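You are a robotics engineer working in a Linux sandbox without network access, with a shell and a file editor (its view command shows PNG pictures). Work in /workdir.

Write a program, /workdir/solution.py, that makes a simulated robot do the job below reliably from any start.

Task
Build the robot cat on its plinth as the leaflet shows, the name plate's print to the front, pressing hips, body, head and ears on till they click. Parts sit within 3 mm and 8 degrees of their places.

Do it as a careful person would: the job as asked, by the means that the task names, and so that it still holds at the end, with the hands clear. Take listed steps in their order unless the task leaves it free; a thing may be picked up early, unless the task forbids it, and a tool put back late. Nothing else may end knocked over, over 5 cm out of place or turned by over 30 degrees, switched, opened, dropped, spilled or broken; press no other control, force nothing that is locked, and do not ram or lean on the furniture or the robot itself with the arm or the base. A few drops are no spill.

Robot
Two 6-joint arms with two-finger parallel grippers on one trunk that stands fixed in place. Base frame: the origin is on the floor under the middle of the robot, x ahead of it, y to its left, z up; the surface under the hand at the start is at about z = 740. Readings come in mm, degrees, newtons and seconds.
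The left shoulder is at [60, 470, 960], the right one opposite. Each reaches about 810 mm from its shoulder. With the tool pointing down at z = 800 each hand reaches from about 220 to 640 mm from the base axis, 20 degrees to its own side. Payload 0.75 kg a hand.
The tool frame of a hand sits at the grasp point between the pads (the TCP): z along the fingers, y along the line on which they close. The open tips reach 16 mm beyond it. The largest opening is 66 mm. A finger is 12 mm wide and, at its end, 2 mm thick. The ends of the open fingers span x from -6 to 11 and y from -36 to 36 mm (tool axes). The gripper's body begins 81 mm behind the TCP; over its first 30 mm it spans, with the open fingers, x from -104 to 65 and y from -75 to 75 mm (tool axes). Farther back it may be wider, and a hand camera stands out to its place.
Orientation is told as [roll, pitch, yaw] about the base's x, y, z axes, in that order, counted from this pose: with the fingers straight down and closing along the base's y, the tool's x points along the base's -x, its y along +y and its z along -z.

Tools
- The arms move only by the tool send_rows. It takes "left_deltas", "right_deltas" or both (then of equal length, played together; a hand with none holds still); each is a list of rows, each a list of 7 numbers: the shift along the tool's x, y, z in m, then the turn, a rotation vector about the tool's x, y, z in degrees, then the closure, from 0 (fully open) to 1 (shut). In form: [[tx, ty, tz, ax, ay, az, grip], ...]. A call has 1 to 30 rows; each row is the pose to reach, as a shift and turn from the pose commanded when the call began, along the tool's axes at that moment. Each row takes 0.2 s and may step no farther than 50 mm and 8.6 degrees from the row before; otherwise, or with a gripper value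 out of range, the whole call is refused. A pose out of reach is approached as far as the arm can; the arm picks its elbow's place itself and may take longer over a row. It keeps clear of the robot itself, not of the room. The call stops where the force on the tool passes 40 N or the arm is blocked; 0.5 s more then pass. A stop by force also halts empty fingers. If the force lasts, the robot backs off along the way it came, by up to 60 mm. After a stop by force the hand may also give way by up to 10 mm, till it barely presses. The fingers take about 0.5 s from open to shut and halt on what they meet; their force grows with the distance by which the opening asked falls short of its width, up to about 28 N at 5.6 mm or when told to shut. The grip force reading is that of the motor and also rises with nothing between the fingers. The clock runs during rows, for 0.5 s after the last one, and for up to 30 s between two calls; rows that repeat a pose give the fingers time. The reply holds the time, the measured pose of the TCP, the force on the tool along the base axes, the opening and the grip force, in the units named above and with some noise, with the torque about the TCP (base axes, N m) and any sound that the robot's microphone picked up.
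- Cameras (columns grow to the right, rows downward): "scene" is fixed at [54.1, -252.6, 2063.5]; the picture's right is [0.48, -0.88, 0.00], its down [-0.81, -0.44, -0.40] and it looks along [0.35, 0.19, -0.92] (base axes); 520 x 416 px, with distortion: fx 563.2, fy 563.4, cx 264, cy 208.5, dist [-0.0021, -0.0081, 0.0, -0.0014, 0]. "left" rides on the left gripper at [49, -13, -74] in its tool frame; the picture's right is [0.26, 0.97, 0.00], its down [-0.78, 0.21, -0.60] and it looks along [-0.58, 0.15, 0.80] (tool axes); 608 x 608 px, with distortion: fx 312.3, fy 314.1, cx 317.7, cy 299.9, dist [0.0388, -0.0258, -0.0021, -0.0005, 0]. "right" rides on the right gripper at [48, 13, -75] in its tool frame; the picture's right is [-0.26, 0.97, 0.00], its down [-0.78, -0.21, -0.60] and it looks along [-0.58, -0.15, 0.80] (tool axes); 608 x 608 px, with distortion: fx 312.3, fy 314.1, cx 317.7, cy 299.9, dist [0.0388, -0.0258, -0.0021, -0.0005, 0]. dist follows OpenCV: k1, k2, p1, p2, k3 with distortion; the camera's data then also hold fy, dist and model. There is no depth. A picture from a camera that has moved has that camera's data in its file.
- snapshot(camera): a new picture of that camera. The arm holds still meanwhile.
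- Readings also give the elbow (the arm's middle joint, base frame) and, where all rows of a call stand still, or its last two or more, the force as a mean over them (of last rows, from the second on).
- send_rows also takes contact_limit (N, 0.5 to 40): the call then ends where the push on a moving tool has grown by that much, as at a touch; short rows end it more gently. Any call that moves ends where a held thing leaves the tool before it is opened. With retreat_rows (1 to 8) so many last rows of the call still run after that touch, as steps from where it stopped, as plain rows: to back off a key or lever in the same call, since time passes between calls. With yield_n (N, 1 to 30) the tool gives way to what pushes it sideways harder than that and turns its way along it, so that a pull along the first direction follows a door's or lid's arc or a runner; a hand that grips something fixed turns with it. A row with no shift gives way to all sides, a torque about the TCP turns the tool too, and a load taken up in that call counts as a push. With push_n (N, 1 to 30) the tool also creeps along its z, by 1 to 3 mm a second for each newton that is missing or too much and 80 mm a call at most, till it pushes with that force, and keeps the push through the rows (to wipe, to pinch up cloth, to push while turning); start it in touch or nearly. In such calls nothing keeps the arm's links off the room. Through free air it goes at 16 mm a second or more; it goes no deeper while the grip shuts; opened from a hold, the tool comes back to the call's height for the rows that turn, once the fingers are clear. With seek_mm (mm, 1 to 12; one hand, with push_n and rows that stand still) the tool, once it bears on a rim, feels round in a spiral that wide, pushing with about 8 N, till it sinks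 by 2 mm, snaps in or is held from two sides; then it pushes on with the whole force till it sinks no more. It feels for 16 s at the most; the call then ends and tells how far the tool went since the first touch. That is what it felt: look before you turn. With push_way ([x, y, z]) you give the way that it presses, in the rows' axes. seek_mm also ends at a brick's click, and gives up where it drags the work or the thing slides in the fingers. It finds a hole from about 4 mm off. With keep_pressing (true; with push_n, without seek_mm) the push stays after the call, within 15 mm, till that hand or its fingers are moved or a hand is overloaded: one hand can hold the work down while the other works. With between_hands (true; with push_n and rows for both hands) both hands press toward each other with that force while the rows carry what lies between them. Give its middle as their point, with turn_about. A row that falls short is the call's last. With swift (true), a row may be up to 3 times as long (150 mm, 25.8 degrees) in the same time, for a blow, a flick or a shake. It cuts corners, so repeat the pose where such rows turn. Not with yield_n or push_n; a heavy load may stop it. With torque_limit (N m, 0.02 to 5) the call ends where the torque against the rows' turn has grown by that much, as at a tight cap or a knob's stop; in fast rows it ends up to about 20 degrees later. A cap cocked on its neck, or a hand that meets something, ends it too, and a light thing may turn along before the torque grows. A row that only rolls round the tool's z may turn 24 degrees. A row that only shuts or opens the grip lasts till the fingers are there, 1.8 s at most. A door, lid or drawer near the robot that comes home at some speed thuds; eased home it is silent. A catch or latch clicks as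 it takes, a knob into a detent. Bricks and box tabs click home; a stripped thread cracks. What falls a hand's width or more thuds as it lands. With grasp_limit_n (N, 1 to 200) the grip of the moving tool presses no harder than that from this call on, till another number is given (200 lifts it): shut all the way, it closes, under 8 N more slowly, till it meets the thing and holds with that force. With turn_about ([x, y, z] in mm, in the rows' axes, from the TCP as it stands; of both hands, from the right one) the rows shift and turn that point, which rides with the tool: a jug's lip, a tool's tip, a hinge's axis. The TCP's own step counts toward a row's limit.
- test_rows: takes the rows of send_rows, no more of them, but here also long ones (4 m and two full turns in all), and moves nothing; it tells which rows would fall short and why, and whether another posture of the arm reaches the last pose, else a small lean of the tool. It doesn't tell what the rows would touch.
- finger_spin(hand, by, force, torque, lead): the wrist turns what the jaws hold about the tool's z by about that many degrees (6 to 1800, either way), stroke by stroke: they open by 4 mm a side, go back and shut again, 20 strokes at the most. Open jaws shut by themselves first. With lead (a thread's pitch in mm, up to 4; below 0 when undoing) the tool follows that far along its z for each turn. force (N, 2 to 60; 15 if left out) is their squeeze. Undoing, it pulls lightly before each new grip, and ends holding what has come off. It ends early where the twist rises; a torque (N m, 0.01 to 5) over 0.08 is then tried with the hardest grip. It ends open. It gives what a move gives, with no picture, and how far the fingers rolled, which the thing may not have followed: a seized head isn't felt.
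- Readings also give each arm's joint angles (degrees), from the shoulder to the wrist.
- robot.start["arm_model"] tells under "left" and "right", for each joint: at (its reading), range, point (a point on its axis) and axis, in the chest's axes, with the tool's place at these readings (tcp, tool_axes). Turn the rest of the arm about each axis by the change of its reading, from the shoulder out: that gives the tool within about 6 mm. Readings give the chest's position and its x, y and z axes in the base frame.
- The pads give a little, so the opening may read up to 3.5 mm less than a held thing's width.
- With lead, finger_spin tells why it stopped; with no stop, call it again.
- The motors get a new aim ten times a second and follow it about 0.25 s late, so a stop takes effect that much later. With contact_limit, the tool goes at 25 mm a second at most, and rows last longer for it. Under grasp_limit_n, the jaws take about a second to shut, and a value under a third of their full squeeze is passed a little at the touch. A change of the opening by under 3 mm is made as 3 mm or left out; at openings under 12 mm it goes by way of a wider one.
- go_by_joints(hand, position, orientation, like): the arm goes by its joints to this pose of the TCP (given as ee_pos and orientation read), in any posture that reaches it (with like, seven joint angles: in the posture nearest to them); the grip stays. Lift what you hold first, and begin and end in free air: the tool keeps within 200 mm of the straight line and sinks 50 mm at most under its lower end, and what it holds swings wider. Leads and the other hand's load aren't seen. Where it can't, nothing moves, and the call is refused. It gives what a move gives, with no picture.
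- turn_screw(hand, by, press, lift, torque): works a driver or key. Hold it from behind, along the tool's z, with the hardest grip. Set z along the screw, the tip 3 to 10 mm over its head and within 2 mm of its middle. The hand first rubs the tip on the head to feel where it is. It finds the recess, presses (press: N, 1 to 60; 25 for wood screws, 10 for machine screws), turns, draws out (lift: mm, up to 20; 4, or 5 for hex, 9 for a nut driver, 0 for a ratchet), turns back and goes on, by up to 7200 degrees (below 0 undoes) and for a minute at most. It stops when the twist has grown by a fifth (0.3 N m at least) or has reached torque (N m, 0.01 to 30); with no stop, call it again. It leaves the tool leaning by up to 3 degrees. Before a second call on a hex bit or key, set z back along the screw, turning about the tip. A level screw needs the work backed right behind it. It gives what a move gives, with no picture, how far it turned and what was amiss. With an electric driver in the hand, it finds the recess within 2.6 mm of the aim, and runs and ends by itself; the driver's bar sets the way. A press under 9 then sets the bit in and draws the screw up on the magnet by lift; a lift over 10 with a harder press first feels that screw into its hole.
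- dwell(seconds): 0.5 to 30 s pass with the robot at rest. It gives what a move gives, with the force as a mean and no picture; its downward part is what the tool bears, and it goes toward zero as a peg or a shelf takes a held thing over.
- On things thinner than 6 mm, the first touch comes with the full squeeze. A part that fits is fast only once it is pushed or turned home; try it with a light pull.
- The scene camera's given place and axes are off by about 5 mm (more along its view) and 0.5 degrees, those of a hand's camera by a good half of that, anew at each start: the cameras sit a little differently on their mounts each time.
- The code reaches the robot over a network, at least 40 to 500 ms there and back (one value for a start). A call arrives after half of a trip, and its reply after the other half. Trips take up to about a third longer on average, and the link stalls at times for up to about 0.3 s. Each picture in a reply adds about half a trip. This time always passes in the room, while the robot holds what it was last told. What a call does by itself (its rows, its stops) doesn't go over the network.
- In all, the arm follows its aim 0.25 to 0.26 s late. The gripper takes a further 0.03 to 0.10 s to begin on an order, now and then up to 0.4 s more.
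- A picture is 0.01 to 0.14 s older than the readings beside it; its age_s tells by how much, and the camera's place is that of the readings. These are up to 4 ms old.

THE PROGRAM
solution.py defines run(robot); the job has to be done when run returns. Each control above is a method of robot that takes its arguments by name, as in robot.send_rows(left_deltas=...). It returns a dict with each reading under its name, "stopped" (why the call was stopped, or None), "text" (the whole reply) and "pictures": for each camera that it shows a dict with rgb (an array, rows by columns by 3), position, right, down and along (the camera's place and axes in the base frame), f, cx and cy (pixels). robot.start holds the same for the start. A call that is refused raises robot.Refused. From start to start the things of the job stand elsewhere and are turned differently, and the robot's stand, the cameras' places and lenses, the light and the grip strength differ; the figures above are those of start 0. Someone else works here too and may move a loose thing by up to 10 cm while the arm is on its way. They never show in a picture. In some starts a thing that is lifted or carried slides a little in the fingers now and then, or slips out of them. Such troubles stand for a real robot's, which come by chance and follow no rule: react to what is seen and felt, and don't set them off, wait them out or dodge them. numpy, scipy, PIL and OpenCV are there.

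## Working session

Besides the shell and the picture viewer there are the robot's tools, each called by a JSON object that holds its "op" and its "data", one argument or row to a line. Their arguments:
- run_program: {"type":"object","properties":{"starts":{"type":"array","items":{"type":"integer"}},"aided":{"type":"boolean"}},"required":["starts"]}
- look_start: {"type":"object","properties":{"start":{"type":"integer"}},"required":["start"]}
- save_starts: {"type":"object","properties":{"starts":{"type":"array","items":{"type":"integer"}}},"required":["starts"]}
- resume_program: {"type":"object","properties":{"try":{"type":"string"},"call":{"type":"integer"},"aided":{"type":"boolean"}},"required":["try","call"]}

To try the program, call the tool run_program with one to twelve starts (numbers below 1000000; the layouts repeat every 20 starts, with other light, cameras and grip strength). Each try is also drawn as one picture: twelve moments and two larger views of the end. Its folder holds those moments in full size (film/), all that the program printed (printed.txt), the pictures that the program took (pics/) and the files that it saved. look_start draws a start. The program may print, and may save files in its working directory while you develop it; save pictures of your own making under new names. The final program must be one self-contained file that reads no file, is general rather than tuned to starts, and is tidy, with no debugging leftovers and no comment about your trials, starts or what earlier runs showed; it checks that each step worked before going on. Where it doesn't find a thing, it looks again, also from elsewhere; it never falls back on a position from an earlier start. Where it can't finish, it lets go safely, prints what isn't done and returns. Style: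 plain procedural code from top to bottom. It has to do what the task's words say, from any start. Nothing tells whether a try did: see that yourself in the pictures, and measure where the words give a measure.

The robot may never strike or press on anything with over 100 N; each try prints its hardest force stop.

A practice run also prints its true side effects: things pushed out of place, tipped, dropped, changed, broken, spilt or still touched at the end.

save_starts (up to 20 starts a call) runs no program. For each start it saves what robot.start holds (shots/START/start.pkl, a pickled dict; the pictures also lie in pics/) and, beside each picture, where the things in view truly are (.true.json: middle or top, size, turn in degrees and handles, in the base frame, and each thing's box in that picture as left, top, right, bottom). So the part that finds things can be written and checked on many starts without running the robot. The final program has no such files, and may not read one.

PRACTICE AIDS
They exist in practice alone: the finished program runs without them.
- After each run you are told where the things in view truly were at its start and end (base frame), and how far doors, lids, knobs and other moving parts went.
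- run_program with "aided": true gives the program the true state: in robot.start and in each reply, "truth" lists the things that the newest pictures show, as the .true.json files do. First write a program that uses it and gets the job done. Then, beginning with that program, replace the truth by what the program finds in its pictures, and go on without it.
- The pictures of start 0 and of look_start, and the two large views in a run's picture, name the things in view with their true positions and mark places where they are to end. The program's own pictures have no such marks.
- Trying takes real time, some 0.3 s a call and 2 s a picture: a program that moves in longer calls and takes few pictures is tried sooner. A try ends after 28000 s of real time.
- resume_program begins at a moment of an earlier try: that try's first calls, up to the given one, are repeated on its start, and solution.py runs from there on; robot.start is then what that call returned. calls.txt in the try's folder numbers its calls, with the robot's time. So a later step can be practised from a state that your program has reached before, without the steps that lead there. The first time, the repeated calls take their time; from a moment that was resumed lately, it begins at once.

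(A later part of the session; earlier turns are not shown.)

View /workdir/view/a.png

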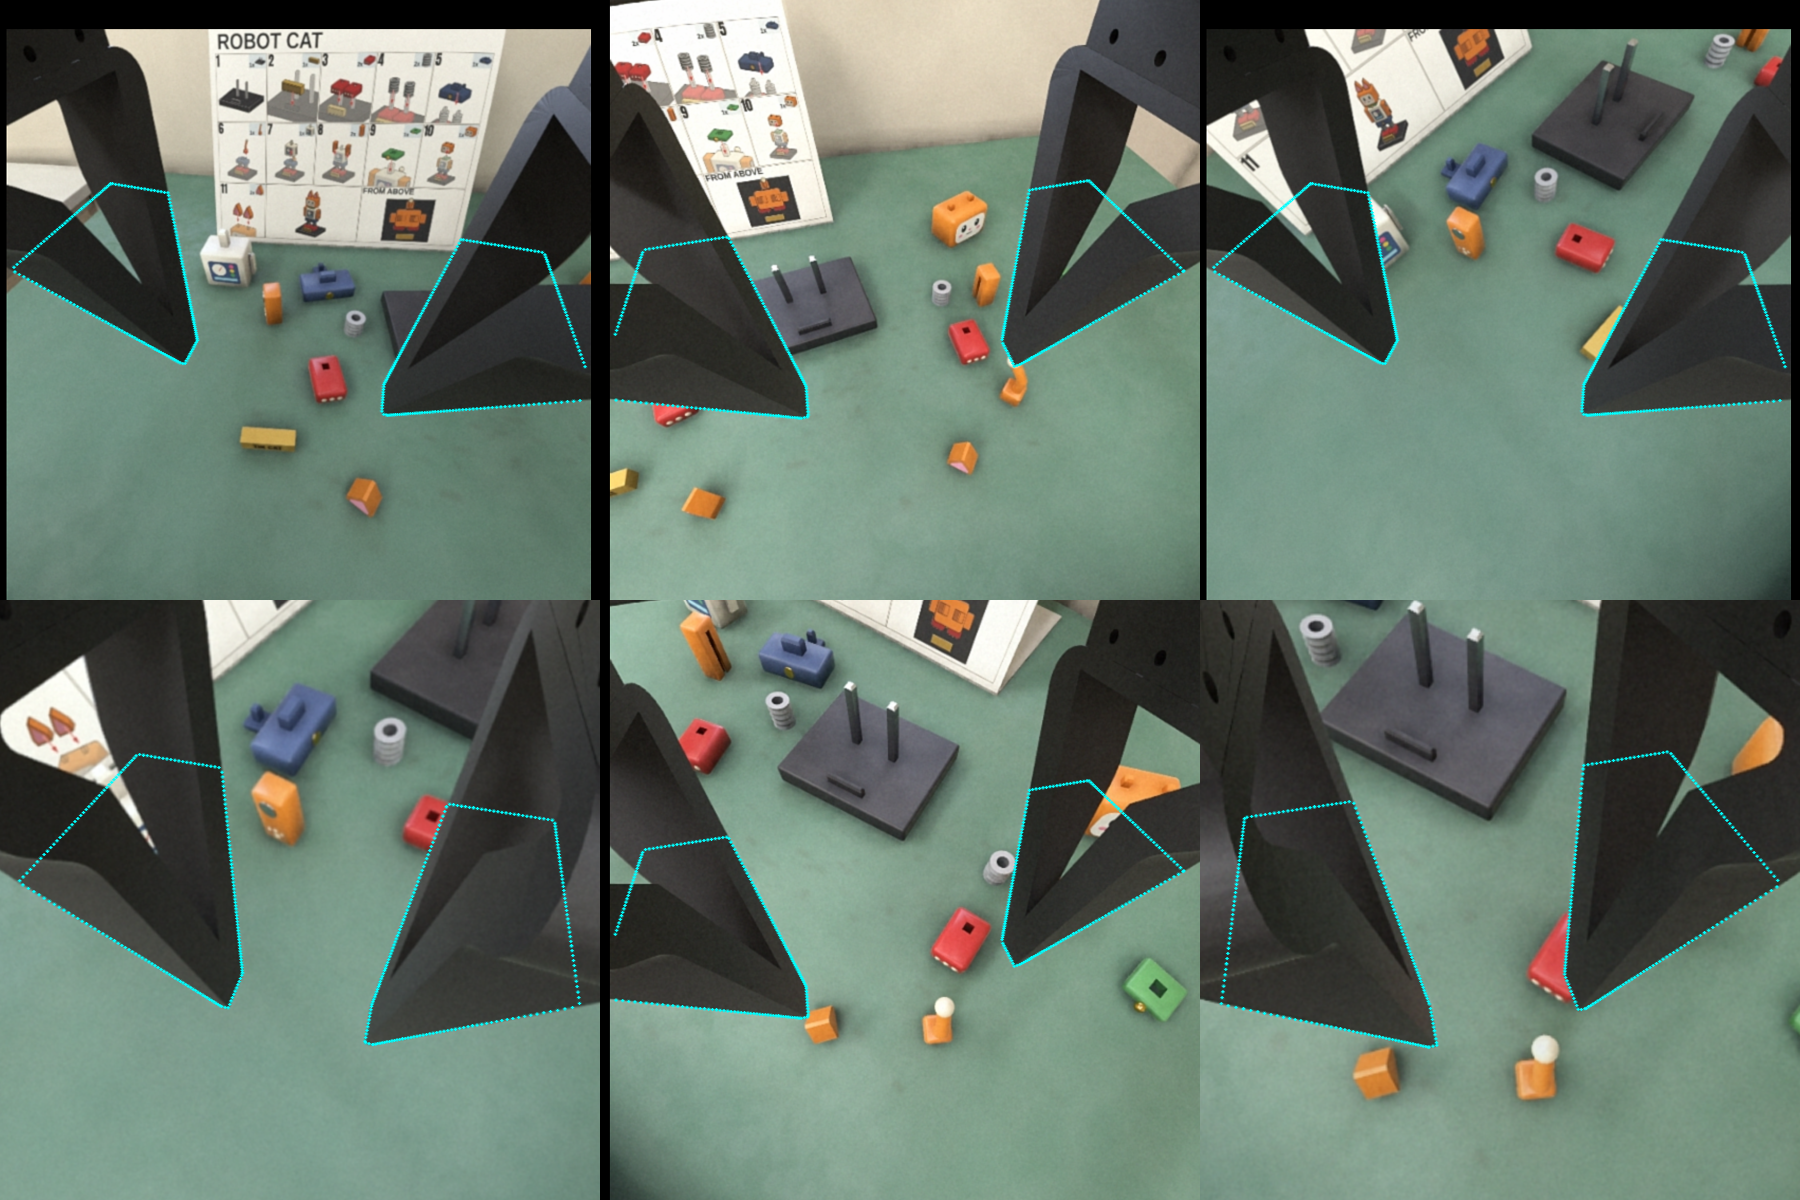

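```bash
cd /workdir && ls -la . src dev runs && cat src/a_head.py src/b_arm.py src/c_solids.py
```

```text
.:
total 52
drwxr-xr-x  9 agent agent 4096 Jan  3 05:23 .
drwxr-xr-x 22 root  root  4096 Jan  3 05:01 ..
drwxr-xr-x  2 agent agent 4096 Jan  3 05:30 dev
drwxr-xr-x  2 agent agent 4096 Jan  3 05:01 pics
drwxr-xr-x  9 agent agent 4096 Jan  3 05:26 runs
drwxr-xr-x 22 agent agent 4096 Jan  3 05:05 shots
-rw-r--r--  1 agent agent 8891 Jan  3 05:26 solution.py
drwxr-xr-x  2 agent agent 4096 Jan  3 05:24 src
drwxr-xr-x  3 agent agent 4096 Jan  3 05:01 start0
drwxr-xr-x  2 agent agent 4096 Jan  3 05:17 view

dev:
total 113384
drwxr-xr-x 2 agent agent      4096 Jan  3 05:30 .
drwxr-xr-x 9 agent agent      4096 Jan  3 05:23 ..
-rw-r--r-- 1 agent agent      2171 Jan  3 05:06 base0.py
-rw-r--r-- 1 agent agent 115996402 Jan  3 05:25 cal.pkl
-rw-r--r-- 1 agent agent      2651 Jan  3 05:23 cal0.py
-rw-r--r-- 1 agent agent      5812 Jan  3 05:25 cal1.py
-rw-r--r-- 1 agent agent       637 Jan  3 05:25 cal2.py
-rw-r--r-- 1 agent agent      2548 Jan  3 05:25 cal3.py
-rw-r--r-- 1 agent agent      1598 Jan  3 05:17 crop.py
-rw-r--r-- 1 agent agent      1179 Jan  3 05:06 ex1.py
-rw-r--r-- 1 agent agent      2789 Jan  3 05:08 ex2.py
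-rw-r--r-- 1 agent agent      1116 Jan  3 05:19 ex3.py
-rw-r--r-- 1 agent agent      1967 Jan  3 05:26 ex4.py
-rw-r--r-- 1 agent agent      3762 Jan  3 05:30 fing.py
-rw-r--r-- 1 agent agent      5203 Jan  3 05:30 geo.py
-rw-r--r-- 1 agent agent      1482 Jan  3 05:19 kin.py
-rw-r--r-- 1 agent agent      1056 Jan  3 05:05 lay.py
-rw-r--r-- 1 agent agent       651 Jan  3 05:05 lay2.py
-rw-r--r-- 1 agent agent     11572 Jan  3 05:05 layouts.json
-rw-r--r-- 1 agent agent       512 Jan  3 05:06 leaf.py
-rw-r--r-- 1 agent agent      3268 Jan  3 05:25 par.json
-rw-r--r-- 1 agent agent      3271 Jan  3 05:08 path0.py
-rw-r--r-- 1 agent agent      1744 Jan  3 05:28 t.py

runs:
total 36
drwxr-xr-x 9 agent agent 4096 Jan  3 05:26 .
drwxr-xr-x 9 agent agent 4096 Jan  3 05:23 ..
drwxr-xr-x 3 agent agent 4096 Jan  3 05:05 002_start2
drwxr-xr-x 4 agent agent 4096 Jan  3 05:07 003_start2
drwxr-xr-x 4 agent agent 4096 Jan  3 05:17 004_start2
drwxr-xr-x 4 agent agent 4096 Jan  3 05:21 005_start0
drwxr-xr-x 4 agent agent 4096 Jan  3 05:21 005_start13
drwxr-xr-x 4 agent agent 4096 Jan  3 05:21 005_start6
drwxr-xr-x 4 agent agent 4096 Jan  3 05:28 006_start2

src:
total 32
drwxr-xr-x 2 agent agent  4096 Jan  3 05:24 .
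drwxr-xr-x 9 agent agent  4096 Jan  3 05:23 ..
-rw-r--r-- 1 agent agent  1776 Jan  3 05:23 a_head.py
-rw-r--r-- 1 agent agent  1905 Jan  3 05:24 b_arm.py
-rw-r--r-- 1 agent agent  3450 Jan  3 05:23 c_solids.py
-rw-r--r-- 1 agent agent 10925 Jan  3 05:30 e_vision.py
"""Builds the robot cat on its plinth with two arms.

Lengths are in mm, angles in degrees, poses are 4 x 4 matrices in the base frame.
A part's own frame sits in the middle of its underside: x to the right as seen
from the front, y to the back, z up.
"""
import itertools

import cv2
import numpy as np
from scipy.optimize import least_squares
from scipy.spatial import ConvexHull

TABLE = 740.0
UP = np.array([0.0, 0.0, 1.0])


# ---------------------------------------------------------------- poses

def shift(x, y, z):
    T = np.eye(4)
    T[:3, 3] = x, y, z
    return T


def turn(axis, degrees):
    c, s = np.cos(np.radians(degrees)), np.sin(np.radians(degrees))
    i, j = (axis + 1) % 3, (axis + 2) % 3
    T = np.eye(4)
    T[i, i] = T[j, j] = c
    T[i, j], T[j, i] = -s, s
    return T


def frame(x, y, z, origin):
    T = np.eye(4)
    T[:3] = np.array([x, y, z, origin]).T
    return T


def inverse(T):
    V = np.eye(4)
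    V[:3, :3] = T[:3, :3].T
    V[:3, 3] = -T[:3, 3] @ T[:3, :3]
    return V


def apply(T, points):
    return np.asarray(points, float) @ T[:3, :3].T + T[:3, 3]


def unit(v):
    return v / (np.linalg.norm(v, axis=-1, keepdims=True) + 1e-12)


def motion(step, pivot):
    """The shift step[:3] with the rotation vector step[3:] about a pivot."""
    T = np.eye(4)
    T[:3, :3] = cv2.Rodrigues(np.radians(np.asarray(step[3:], float)))[0]
    T[:3, 3] = pivot - T[:3, :3] @ pivot + step[:3]
    return T


def step_to(A, B):
    """Shift and rotation vector that take pose A to pose B."""
    R = B[:3, :3] @ A[:3, :3].T
    return np.r_[B[:3, 3] - A[:3, 3], np.degrees(cv2.Rodrigues(R)[0].ravel())]


def wrap(degrees):
    return (degrees + 180.0) % 360.0 - 180.0


def heading(v):
    return np.degrees(np.arctan2(v[1], v[0]))


# ---------------------------------------------------------------- arm kinematics

HANDS = ("left", "right")
SIDE = {"left": 1.0, "right": -1.0}
OTHER = {"left": "right", "right": "left"}
UPPER_ARM, CRANK, FOREARM, HAND_LENGTH = 300.0, 59.55, 300.0, 199.75
SHOULDER = {"left": np.array([60.0, 470.0, 960.0]), "right": np.array([60.0, -470.0, 960.0])}


def links(hand, q):
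    """The frames of the six joints and of the tool."""
    s = -SIDE[hand]
    frames = [shift(*SHOULDER[hand]) @ turn(2, s * q[0])]
    for step in (turn(1, q[1]), shift(CRANK, 0, UPPER_ARM) @ turn(1, q[2]), shift(0, 0, FOREARM) @ turn(2, s * q[3]),
                 turn(1, q[4]), turn(2, s * q[5]), shift(0, 0, HAND_LENGTH)):
        frames.append(frames[-1] @ step)
    return frames


def joints_for(hand, T):
    """Joint angles of an ideal arm for one tool pose or an array of them; nan where out of reach."""
    s, R = -SIDE[hand], T[..., :3, :3]
    wrist = T[..., :3, 3] - R[..., 2] * HAND_LENGTH - SHOULDER[hand]
    a, d = np.hypot(UPPER_ARM, CRANK), np.linalg.norm(wrist, axis=-1)
    d = np.where((d < a + FOREARM) & (d > 50), d, np.nan)
    swing = np.arctan2(wrist[..., 1], wrist[..., 0])
    lean = np.arccos(wrist[..., 2] / d) - np.arccos((a * a + d * d - FOREARM ** 2) / (2 * a * d))
    bend = np.pi - np.arccos((a * a + FOREARM ** 2 - d * d) / (2 * a * FOREARM))
    crank = np.arctan2(CRANK, UPPER_ARM)
    z = np.stack([np.cos(swing) * np.sin(lean + bend), np.sin(swing) * np.sin(lean + bend), np.cos(lean + bend)], -1)
    y = np.stack([-np.sin(swing), np.cos(swing), 0 * swing], -1)
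    M = np.stack([np.cross(y, z), y, z], -2) @ R
    return np.degrees(np.stack([s * swing, lean - crank, bend + crank, s * np.arctan2(M[..., 1, 2], M[..., 0, 2]),
                                np.arccos(np.clip(M[..., 2, 2], -1, 1)),
                                s * np.arctan2(M[..., 2, 1], -M[..., 2, 0])], -1))


# ---------------------------------------------------------------- solid models

PRINT, RED, ORANGE, BRASS, GREEN, BLUE, WHITE, GREY, DARK, STEEL = range(10)
SIGNS = np.array(list(itertools.product((-1.0, 1.0), repeat=3)))
WAYS = unit(np.array([w for w in itertools.product((-1.0, 0.0, 1.0), repeat=3) if any(w)]))


def block(x, y, z, width, depth, height, radius=0.0):
    """Corner points of a block with rounded edges whose underside's middle is x, y, z."""
    a, b = (g.ravel() for g in np.meshgrid(*[np.radians([0, 22.5, 45, 67.5, 90])] * 2))
    corner = np.c_[np.cos(a) * np.cos(b), np.sin(a) * np.cos(b), np.sin(b)][:21 if radius else 1]
    corner = (corner - 1) * radius + np.array([width, depth, height]) / 2
    return (SIGNS[:, None] * corner).reshape(-1, 3) + [x, y, z + height / 2]


def ball(x, y, z, radius):
    return block(x, y, z - radius, 2 * radius, 2 * radius, 2 * radius, radius - 0.01)


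def peg(x, y, z, width, depth, height, bevel, lead):
    """A square peg that narrows by bevel a side over its last lead."""
    return np.vstack([block(x, y, z, width, depth, height - lead),
                      block(x, y, z + 1, width - 2 * bevel, depth - 2 * bevel, height - 1)])


def loop(axis, middle, first, second, radius=0.0):
    """Points round a rounded rectangle that lies across an axis."""
    points = []
    for quarter, (u, v) in enumerate(((1, 1), (-1, 1), (-1, -1), (1, -1))):
        for a in np.radians(90 * quarter + np.linspace(0, 90, 7 if radius else 1)):
            flat = [u * (first / 2 - radius) + radius * np.cos(a), v * (second / 2 - radius) + radius * np.sin(a)]
            points.append(np.insert(flat, axis, 0.0) + middle)
    return np.array(points)


def circle(axis, middle, diameter):
    return loop(axis, middle, diameter, diameter, diameter / 2)


def make_model(solids, marks=()):
    """Edges and faces of convex solids (colour, points), and of lines on them (normal, points)."""
    edges, bodies, points = [], [], []
    for owner, (colour, cloud) in enumerate(solids):
        hull, first = ConvexHull(cloud), sum(map(len, points))
        normals = hull.equations[:, :3]
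        i, k = np.nonzero(hull.neighbors > np.arange(len(normals))[:, None])
        j = hull.neighbors[i, k]
        fold = (normals[i] * normals[j]).sum(1)
        ends = [hull.simplices[i, (k + n) % 3] + first for n in (1, 2)]
        edges.append(np.c_[ends[0], ends[1], normals[i], normals[j], fold < 0.9,
                           np.tile([colour, owner], (len(i), 1))][fold < 0.99999])
        planes = np.unique(hull.equations.round(4), axis=0)
        if len(planes) > 30:
            planes = np.c_[WAYS, -(cloud @ WAYS.T).max(0)]
        middle = (cloud.min(0) + cloud.max(0)) / 2
        bodies.append(dict(colour=colour, points=cloud[hull.vertices], planes=planes, middle=middle,
                           radius=np.linalg.norm(cloud - middle, axis=1).max()))
        points.append(cloud)
    for normal, line in marks:
        ends = np.arange(len(line)) + sum(map(len, points))
        edges.append(np.c_[ends, np.roll(ends, 1), np.tile([*normal, *normal, 1, PRINT, -1], (len(line), 1))])
        points.append(line)
    edges = np.vstack(edges)
    return dict(points=np.vstack(points), solids=bodies, ends=edges[:, :2].astype(int), one=edges[:, 2:5],
                other=edges[:, 5:8], sharp=edges[:, 8] > 0, colour=edges[:, 9].astype(int),
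                owner=edges[:, 10].astype(int))
```

```bash
cd /workdir && cat src/e_vision.py && cat dev/geo.py && cat dev/par.json
```

```text
# ---------------------------------------------------------------- fitting models to pictures

# Direction of each colour in the plane of log(R / G) and log(B / G), its spread and its least strength.
HUES = {RED: (-2, 20, 0.2), ORANGE: (-55, 17, 0.18), BRASS: (-77, 13, 0.2),
        GREEN: (-138, 16, 0.4), BLUE: (110, 24, 0.14)}
CONTRAST = np.array([[0.33, 0.34, 0.33], [1.1, -1.1, 0.0], [-0.4, -0.4, 0.8]], np.float32)


def likeness(rgb, colour):
    """How well pixels match a colour, from 0 to 1."""
    if colour in (PRINT, STEEL):
        return np.ones(rgb.shape[:-1], np.float32)
    g = rgb[..., 1] + 8
    a, b = np.log((rgb[..., 0] + 8) / g), np.log((rgb[..., 2] + 8) / g)
    if colour in HUES:
        hue, spread, least = HUES[colour]
        off = np.abs(wrap(np.degrees(np.arctan2(b, a)) - hue))
        return np.clip((spread - off) / 8 + 0.5, 0, 1) * np.clip((np.hypot(a, b) - least) / 0.12 + 0.5, 0, 1)
    plain = np.clip((0.17 - np.hypot(a - 0.01, b - (-0.03 if colour == WHITE else 0.04))) / 0.08 + 0.5, 0, 1)
    low, high = {WHITE: (75, 400), GREY: (55, 400), DARK: (-50, 190)}[colour]
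    return plain * np.clip(np.minimum(g - low, high - g) / 30 + 0.5, 0, 1)


def project(view, points):
    """Pixels of points that are given in the camera's frame."""
    z = np.maximum(points[..., 2], 1.0)
    x, y = points[..., 0] / z, points[..., 1] / z
    k1, k2, p1, p2 = view["dist"][:4]
    r = np.minimum(x * x + y * y, 2.0)
    grow = 1 + k1 * r + k2 * r * r + 2 * p1 * np.clip(y, -2, 2) + 2 * p2 * np.clip(x, -2, 2)
    return np.stack([(x * grow + p2 * r) * view["f"] + view["cx"], (y * grow + p1 * r) * view["fy"] + view["cy"]], -1)


def sample(image, pixels):
    at = np.clip(pixels + 0.5, 0, np.array(image.shape[1::-1]) - 1).astype(int)
    return image[at[..., 1], at[..., 0]]


def edge_points(model, eye, spacing):
    """Points along the outline and the creases of a model as an eye in its frame sees them."""
    a, b = model["points"][model["ends"].T]
    front, back = (((eye - a) * model[side]).sum(1) for side in ("one", "other"))
    rim = (front > 0) != (back > 0)
    away = np.linalg.norm((a + b) / 2 - eye, axis=1)
    shown = rim | (model["sharp"] & (np.minimum(front, back) > 0.12 * away))
    length = np.linalg.norm(np.cross(b - a, a - eye), axis=1) / away ** 2 * shown
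    total = np.cumsum(length)
    at = np.arange(spacing / 2, total[-1], spacing)
    k = np.searchsorted(total, at)
    points = b[k] + (a[k] - b[k]) * ((total[k] - at) / length[k])[:, None]
    out = unit(np.cross(b[k] - a[k], points - eye))
    out *= np.where((out * (model["one"][k] + model["other"][k])).sum(1) < 0, -1.0, 1.0)[:, None]
    return dict(points=points, out=out, colour=np.where(rim[k], model["colour"][k], PRINT),
                owner=model["owner"][k], edge=k)


def crossings(model, eye, points):
    """For each solid of a model: the sight lines that meet it, and at what share of their length."""
    rays = points - eye
    ways = unit(rays)
    for owner, solid in enumerate(model["solids"]):
        to = solid["middle"] - eye
        near = np.nonzero(to @ to - (ways @ to) ** 2 < solid["radius"] ** 2)[0]
        if len(near):
            planes = solid["planes"]
            rate = rays[near] @ planes[:, :3].T + 1e-9
            share = (-0.3 - planes[:, 3] - planes[:, :3] @ eye) / rate
            enter = np.where(rate < 0, share, 0.0).max(1)
            met = enter < np.where(rate > 0, share, np.inf).min(1)
            yield owner, near[met], enter[met]


def visible_edges(view, camera, items, poses, spacing):
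    """The edge points of the measured items that no item hides."""
    eye, found = camera[:3, 3], []
    for number, (item, T) in enumerate(zip(items, poses)):
        if item["weight"]:
            e = edge_points(item["model"], apply(inverse(T), eye), spacing / view["f"])
            found.append(dict(e, points=apply(T, e["points"]), out=e["out"] @ T[:3, :3].T,
                              item=np.full(len(e["owner"]), number)))
    e = {key: np.concatenate([f[key] for f in found]) for key in found[0]}
    seen = apply(inverse(camera), e["points"])
    keep = (seen[:, 2] > 15) & sample(view["clear"], project(view, seen))
    e = {key: value[keep] for key, value in e.items()}
    keep, e["backed"] = np.ones(len(e["item"]), bool), np.zeros(len(e["item"]), bool)
    for number, (item, T) in enumerate(zip(items, poses)):
        V = inverse(T)
        for owner, met, share in crossings(item["model"], apply(V, eye), apply(V, e["points"])):
            foreign = (e["item"][met] != number) | (e["owner"][met] != owner)
            keep[met[foreign & (share < 1)]] = False
            e["backed"][met[foreign & (e["colour"][met] == item["model"]["solids"][owner]["colour"])]] = True
    return {key: value[keep] for key, value in e.items()}


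def find_edges(view, camera, e, reach):
    """Adds to edge points where the picture has edges across them, and how good those are."""
    V = inverse(camera)
    seen = apply(V, e["points"])
    pixels = project(view, seen)
    slope = np.stack([project(view, seen + 0.1 * V[:3, k]) - pixels for k in range(3)], -1) / 0.1
    along = unit(np.einsum("nij,nj->ni", slope, np.cross(e["out"], e["points"] - camera[:3, 3])))
    across = along[:, ::-1] * [1, -1]
    across *= np.sign(np.einsum("ni,nij,nj->n", across, slope, e["out"]) + 1e-9)[:, None]
    steps = np.arange(-reach - 3, reach + 4)
    line = pixels[:, None] + steps[:, None] * across[:, None]
    rgb = sum(cv2.remap(view["image"], (line + side * along[:, None]).astype(np.float32), None, cv2.INTER_LINEAR,
                        borderMode=cv2.BORDER_REPLICATE) for side in (-1.5, 0, 1.5)) / 3
    change = np.linalg.norm((rgb[:, 3:-1] - rgb[:, 1:-3]) @ CONTRAST.T, axis=2)
    before, here, after = change[:, :-2], change[:, 1:-1], change[:, 2:]
    strength = (here / (0.07 * rgb[:, 3:-3].mean(2) + 4)) ** 2
    good = np.where((here > before) & (here >= after), strength / (1 + strength), 0.0)
    for colour in set(e["colour"]) - {PRINT, STEEL}:
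        k = e["colour"] == colour
        like = likeness(rgb[k], colour)
        good[k] *= (0.25 + 0.75 * like[:, :-6]) * (1 - 0.75 * like[:, 6:] * ~e["backed"][k, None])
    good[(e["colour"] == PRINT) | (e["colour"] == STEEL) | e["backed"]] *= 0.6
    where = steps[3:-3] + np.clip((after - before) / np.maximum(4 * here - 2 * before - 2 * after, 1e-3), -0.5, 0.5)
    best = np.argsort(-good, axis=1)[:, :5]
    e.update(pixels=pixels, across=across, pull=np.einsum("ni,nij->nj", across, slope),
             where=np.take_along_axis(where, best, 1), good=np.take_along_axis(good, best, 1))


def freedom(pivot, spread):
    """A rigid motion about a pivot: the usual sizes of its shifts and turns, or a matrix of such motions."""
    spread = np.asarray(spread, float)
    return np.array(pivot, float), np.diag(spread)[:, spread > 0] if spread.ndim == 1 else spread


def moved(thing, columns, x):
    T = thing["pose"]
    for name, (pivot, basis) in thing["free"].items():
        T = motion(basis @ x[columns[name]], pivot) @ T
    return T


def measure(views, items, columns, x, reach, spacing):
    """Edge findings in all views, with the pixels that they move by for each unknown."""
    poses, found = [moved(item, columns, x) for item in items], []
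    for number, view in enumerate(views):
        camera = moved(view, columns, x)
        e = visible_edges(view, camera, items, poses, spacing)
        if not len(e["item"]):
            continue
        find_edges(view, camera, e, reach)
        rate = np.zeros((len(e["item"]), len(x)), np.float32)
        movers = [(item, e["item"] == k, 1) for k, item in enumerate(items) if item["weight"]]
        for thing, rows, sign in movers + [(view, e["item"] >= 0, -1)]:
            for name, (pivot, basis) in thing["free"].items():
                lever, pull = e["points"][rows] - pivot - (basis @ x[columns[name]])[:3], e["pull"][rows]
                rate[rows, columns[name]] += sign * np.c_[pull, np.radians(np.cross(lever, pull))] @ basis
        found.append(dict(e, rate=rate, view=np.full(len(rate), number),
                          weight=np.array([item["weight"] for item in items])[e["item"]] * spacing / 12))
    return {key: np.concatenate([f[key] for f in found]) for key in found[0]} if found else None


def best_start(e, x, reach):
    """Among many likely changes of the unknowns, the one that puts the most points near edges."""
    bins = np.arange(-reach - 4, reach + 5)
    near = (e["good"][:, :, None] * np.exp(-(e["where"][:, :, None] - bins) ** 2 / 10)).max(1) * e["weight"][:, None]
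    draws = np.random.default_rng(0).normal(size=(3, 300, len(x)))
    draws[:, 0] = 0
    best = np.zeros(len(x))
    for size, draw in zip((0.9, 0.5, 0.25), draws):
        tries = best + size * draw
        at = np.clip(e["rate"] @ tries.T - bins[0] + 0.5, 0, len(bins) - 1).astype(int)
        best = tries[np.argmax(np.take_along_axis(near, at, 1).sum(0) - 0.1 * ((x + tries) ** 2).sum(1))]
    return best


def fit(views, items, reach=12):
    """Moves items and cameras within their freedoms till the models' edges lie on those in the views.

    Freedoms of the same name move together. Items of weight 0 only hide others.
    """
    sizes = {name: basis.shape[1] for thing in views + items for name, (_, basis) in thing["free"].items()}
    columns = {name: slice(end - sizes[name], end) for name, end in zip(sizes, np.cumsum(list(sizes.values())))}
    x = np.zeros(sum(sizes.values()))
    sure = np.eye(len(x))
    count, support = np.zeros((2, len(views), len(items)))
    rounds = [(reach, 6.0, (3.0, 2.5, 2.0, 2.0)), (7, 4.0, (2.5, 2.0, 1.5, 1.2)), (4, 3.0, (1.2, 1.0, 0.8, 0.8))]
    for number, (width, spacing, blurs) in enumerate(rounds if reach > 7 else rounds[1:]):
        e = measure(views, items, columns, x, width, spacing)
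        if e is None:
            break
        change = best_start(e, x, width) if width > 7 else np.zeros(len(x))
        for blur in blurs:
            miss = e["where"] - (e["rate"] @ change)[:, None]
            vote = e["good"] * np.exp(-miss ** 2 / (2 * blur ** 2))
            trust = e["weight"] / (vote.sum(1) + 0.12) / (0.6 * blur) ** 2
            sure = (e["rate"].T * (trust * vote.sum(1))) @ e["rate"] + np.eye(len(x))
            change += np.linalg.solve(sure, e["rate"].T @ (trust * (vote * miss).sum(1)) - x - change)
        x = x + change
        hit = ((np.abs(e["where"] - (e["rate"] @ change)[:, None]) < 1.3) * e["good"]).max(1) > 0.15
        count[:], support[:] = 0, 0
        np.add.at(count, (e["view"], e["item"]), 1)
        np.add.at(support, (e["view"], e["item"]), hit)
    return dict(poses=[moved(item, columns, x) for item in items], count=count, support=support,
                cameras=[moved(view, columns, x) for view in views], sure=sure,
                x={name: x[where] for name, where in columns.items()})


# parametric geometry for calibration
from types import SimpleNamespace as NS
FRONT=(0,-1,0)
GEO={
'plinth':(dict(z0=0,h=22,r=4,rb=1.3,rl=2,px=22,py=8,pw=8,top=83,bev=1.5,lead=3,ry=-48,rw=40,rd=7,rh=9,w=150,d=128),lambda p:([(DARK,block(0,0,p.z0,p.w,p.d,p.h-p.z0,p.r))]+[(STEEL,peg(s*p.px,p.py,p.h,p.pw,p.pw,p.top-p.h,p.bev,p.lead)) for s in(-1,1)]+[(DARK,peg(0,p.ry,p.h,p.rw,p.rd,p.rh,p.rb,p.rl))],[])),
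'plate':(dict(w=56,d=16,h=18),lambda p:([(BRASS,block(0,0,0,p.w,p.d,p.h))],[])),
'boot':(dict(w=36,d=50,h=22,r=4,hy=9,hw=9,tx=10,tz=7,tr=4,ty=-23),lambda p:([(RED,block(0,0,0,p.w,p.d,p.h,p.r))]+[(WHITE,ball(s*p.tx,p.ty,p.tz,p.tr)) for s in(-1,0,1)],[(UP,loop(2,[0,p.hy,p.h],p.hw,p.hw))])),
'leg':(dict(w=24.5,h=26,b=12),lambda p:([(GREY,np.vstack([circle(2,[0,0,z],p.w) for z in(0,p.h)]))],[(UP,circle(2,[0,0,p.h],p.b))])),
'hips':(dict(w=78,d=44,h=22,r=3,tw=24,td=12,top=36,bev=2,lead=3,bw=20,by=50,bh=6,br=1.5,py=39,pw=7,pt=17,pb=1.5,bz=11,bd=12),lambda p:([(BLUE,block(0,0,0,p.w,p.d,p.h,p.r)),(BLUE,peg(0,0,p.h,p.tw,p.td,p.top-p.h,p.bev,p.lead)),(BLUE,block(0,(p.by+15)/2,0,p.bw,p.by-15,p.bh,p.br)),(BLUE,peg(0,p.py,p.bh,p.pw,p.pw,p.pt-p.bh,p.pb,p.lead)),(STEEL,np.vstack([circle(1,[0,-p.d/2-y,p.bz],p.bd) for y in(0,1.5)]))],[])),
'tail':(dict(w=22,d=22,h=18,r=3,sd=11,kz=36,sy=-2,ey=14,ez=67,br=7,sl=12.5),lambda p:([(ORANGE,block(0,0,0,p.w,p.d,p.h,p.r)),(ORANGE,np.vstack([circle(2,[0,p.sy,z],p.sd) for z in(p.h-1,p.kz)])),(ORANGE,np.vstack([circle(2,[0,0,0],1)*[p.sd,p.sl,1]+m for m in([0,p.sy,p.kz],[0,p.ey,p.ez])])),(WHITE,ball(0,p.ey,p.ez,p.br))],[])),
'body':(dict(w=70,d=48,h=62,r=4,nw=12,top=86,bev=2,lead=3,rx=41,rt=3,rw=12,r0=20,r1=52,pw=50,ph=42,pz=31,pr=6,dx=-9,dz=35,dd=22),lambda p:([(WHITE,block(0,0,0,p.w,p.d,p.h,p.r)),(WHITE,peg(0,0,p.h,p.nw,p.nw,p.top-p.h,p.bev,p.lead))]+[(WHITE,peg(s*(p.rx-p.rt/2),0,p.r0,p.rt,p.rw,p.r1-p.r0,1,3)) for s in(-1,1)],[(FRONT,loop(1,[0,-p.d/2,p.pz],p.pw,p.ph,p.pr)),(FRONT,circle(1,[p.dx,-p.d/2,p.dz],p.dd))])),
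'arm':(dict(w=21,d=28,h=56,r=3,sw=5.5,sh=44,dz=42,dd=17,dt=1),lambda p:([(ORANGE,block(0,0,0,p.w,p.d,p.h,p.r)),(STEEL,np.vstack([circle(0,[p.w/2+x,0,p.dz],p.dd) for x in(0,p.dt)]))],[((-1,0,0),loop(0,[-p.w/2,0,p.sh/2],p.sw,p.sh))])),
'collar':(dict(w=44,d=40,h=10,r=3,hw=13,by=-23.5,bz=5,br=4.5),lambda p:([(GREEN,block(0,0,0,p.w,p.d,p.h,p.r)),(STEEL,ball(0,p.by,p.bz,p.br))],[(UP,loop(2,[0,0,p.h],p.hw,p.hw))])),
'head':(dict(w=76,d=52,h=54,r=6,px=21,pw=8,top=63,bev=1.5,lead=3,fw=62,fh=40,fz=25,fr=12,ex=14,ez=30,ed=10),lambda p:([(ORANGE,block(0,0,0,p.w,p.d,p.h,p.r))]+[(ORANGE,peg(s*p.px,0,p.h,p.pw,p.pw,p.top-p.h,p.bev,p.lead)) for s in(-1,1)],[(FRONT,loop(1,[0,-p.d/2,p.fz],p.fw,p.fh,p.fr))]+[(FRONT,circle(1,[s*p.ex,-p.d/2,p.ez],p.ed)) for s in(-1,1)])),
'ear':(dict(w=26,d=18,h=34,k=10,t=3,pw=18,p0=3,p1=10,p2=27),lambda p:([(ORANGE,np.vstack([block(0,0,0,p.w,p.d,p.k),block(0,0,1,p.t,p.d,p.h-1)]))],[(FRONT,np.array([[x,-p.d/2,z] for x,z in((-p.pw/2,p.p0),(p.pw/2,p.p0),(p.pw/2,p.p1),(0,p.p2),(-p.pw/2,p.p1))]))])),
}
def geo_points(n,par):
    s,m=GEO[n][1](NS(**par)); return np.vstack([x[1] for x in s+m])
def geo_model(n,par): return make_model(*GEO[n][1](NS(**par)))
def finger_model():
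    def sec(z,x0,x1,y0,y1): return [[x,y,z] for x in(x0,x1) for y in(y0,y1)]
    a=sec(16,-3.5,8.5,0,2);b=sec(-35,-16,20,2,19);c=sec(-50,-23,28,6,25);d=sec(-62,-23,22,7,27);e=sec(-85,-18,20,7,27)
    return make_model([(DARK,np.array(a+b,float)),(DARK,np.array(b+c+d,float)),(DARK,np.array(d+e,float))])
KIND={'weighted plinth':'plinth','robot boot':'boot','ribbed leg':'leg','robot arm':'arm','cat tail':'tail','bell collar':'collar','name plate':'plate','hip block':'hips','robot body':'body','cat head':'head','cat ear':'ear'}
def true_pose(t,M):
    P=M[KIND[t['name']]]['points'];c=(P.min(0)+P.max(0))/2
    return shift(t['centre'][0],t['centre'][1],t['foot_top_z'][0])@turn(2,t['yaw'])@shift(-c[0],-c[1],0)
def mkview(c,name):
    v={k:c[k] for k in('f','fy','cx','cy','dist')}
    v.update(name=name,image=cv2.GaussianBlur(c['rgb'].astype(np.float32),(0,0),0.6),pose=frame(c['right'],c['down'],c['along'],c['position']),free={},clear=np.pad(np.ones(np.array(c['rgb'].shape[:2])-10,bool),5));v['cx']-=0.5;v['cy']-=0.3
    U,_,W=np.linalg.svd(v['pose'][:3,:3]);v['pose'][:3,:3]=U@W
    return v
def overlay(view,camera,items,poses,zoom=None,size=600,pad=15):
    e=visible_edges(view,camera,items,poses,2.5)
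    px=project(view,apply(inverse(camera),e['points']))
    H,W=view['image'].shape[:2]
    lo,span=np.zeros(2),max(H,W)
    if zoom is not None and np.isin(e['item'],zoom).any():
        q=px[np.isin(e['item'],zoom)];span=(q.max(0)-q.min(0)).max()+2*pad;lo=(q.max(0)+q.min(0))/2-span/2
    s=size/span
    im=cv2.warpAffine(np.clip(view['image'],0,255).astype(np.uint8)[:,:,::-1].copy(),np.array([[s,0,-lo[0]*s],[0,s,-lo[1]*s]]),(size,size),flags=cv2.INTER_CUBIC)
    for p,c in zip((px-lo)*s,e['colour']): cv2.circle(im,(int(p[0]*8),int(p[1]*8)),8,(255,255,0) if c else (255,0,255),-1,cv2.LINE_AA,3)
    return im if view['name']=='scene' else im[::-1,::-1].copy()
def sheet(ims,fn,n=5):
    ims=list(ims)+[ims[0]*0]*(-len(ims)%n)
    cv2.imwrite(fn,np.vstack([np.hstack(ims[i:i+n]) for i in range(0,len(ims),n)]))
{"plinth": {"z0": 1.8000998407370858, "h": 21.93790518977149, "r": 3.0215109063021544, "rb": 0.08509972837463824, "rl": 4.108805153969977, "px": 21.981759288983614, "py": 7.93381897242092, "pw": 8.122601550727042, "top": 83.0774480507699, "bev": 1.3418559568905744, "lead": 2.38949516685162, "ry": -49.01383860608058, "rw": 40.284754830994, "rd": 6.242575738176032, "rh": 7.701334208989202, "w": 149.96157478300788, "d": 127.92789340470343}, "plate": {"w": 55.90415467167884, "d": 15.984535307020915, "h": 17.662937786346976}, "boot": {"w": 35.91378376499318, "d": 52.10529568597219, "h": 21.933642927436082, "r": 5.288205596255965, "hy": 9.961922948774232, "hw": 8.576363121463316, "tx": 8.919976057902204, "tz": 9.985423608594402, "tr": 4.035222511652498, "ty": -23.454916851960814}, "leg": {"w": 25.056435007660408, "h": 26.078868181737967, "b": 12.016778829980678}, "hips": {"w": 77.94155012846672, "d": 44.1142574166795, "h": 22.013387854231244, "r": 4.188530616201102, "tw": 24.12576868506351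, "td": 12.190268425617028, "top": 35.97718371414429, "bev": 2.026443252334649, "lead": 2.9463195516074254, "bw": 21.912918145018196, "by": 51.7623709316386, "bh": 6.931996343503346, "br": 1.8918535236047702, "py": 39.86381542844567, "pw": 8.149273029802483, "pt": 21.143986229287318, "pb": 1.5140329341138392, "bz": 11.096805173620588, "bd": 11.54457449420529}, "tail": {"w": 22.04843078083505, "d": 22.077315070954754, "h": 20.24504528145992, "r": 3.2484274230806274, "sd": 11.012858469097525, "kz": 40.77176379992003, "sy": -2.6155121239759036, "ey": 13.390838930771691, "ez": 67.15977800378748, "br": 7.066636076015754, "sl": 12.807224474411939}, "body": {"w": 66.06699430886279, "d": 48.184624374602286, "h": 62.00976746458859, "r": 4.250273258273071, "nw": 12.140061452304913, "top": 85.96710045507348, "bev": 2.0173575820200567, "lead": 3.0288734730798064, "rx": 40.98548512488829, "rt": 4.002261231262399, "rw": 12.080793584697796, "r0": 15.868930537170641, "r1": 50.02251808925193, "pw": 45.871733739843116, "ph": 39.86555566841677, "pz": 29.656401788784574, "pr": 4.902836699363011, "dx": -7.783454955140637, "dz": 34.232147603546856, "dd": 21.438020424118175}, "arm": {"w": 22.044365175021543, "d": 27.994869131505375, "h": 56.06754617555021, "r": 3.061602030353649, "sw": 5.624210625315834, "sh": 47.77628317915442, "dz": 43.73622768956009, "dd": 15.908788913838881, "dt": 0.8846752548849636}, "collar": {"w": 43.946435320828925, "d": 39.984330217703246, "h": 10.054821710268566, "r": 2.9964714226508233, "hw": 12.596828165580783, "by": -23.575823478605994, "bz": 4.925549618817769, "br": 4.7754314725545}, "head": {"w": 76.02433095641963, "d": 52.17518039050795, "h": 54.23595757885085, "r": 7.478632423096374, "px": 19.965445132178996, "pw": 8.161713536682827, "top": 63.07368144930091,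 "bev": 1.5394713211294295, "lead": 2.2885813702303595, "fw": 60.24568227768567, "fh": 38.287413759608135, "fz": 25.769892607902882, "fr": 11.344074510438194, "ex": 13.813138002114485, "ez": 30.005378393481575, "ed": 10.266541881948989}, "ear": {"w": 26.06207689037247, "d": 18.188436344391633, "h": 33.917145239131095, "k": 10.272626619584848, "t": 3.1617033619891193, "pw": 18.24428920231659, "p0": 3.173432147656031, "p1": 10.01460564256157, "p2": 27.62167716609792}}
```

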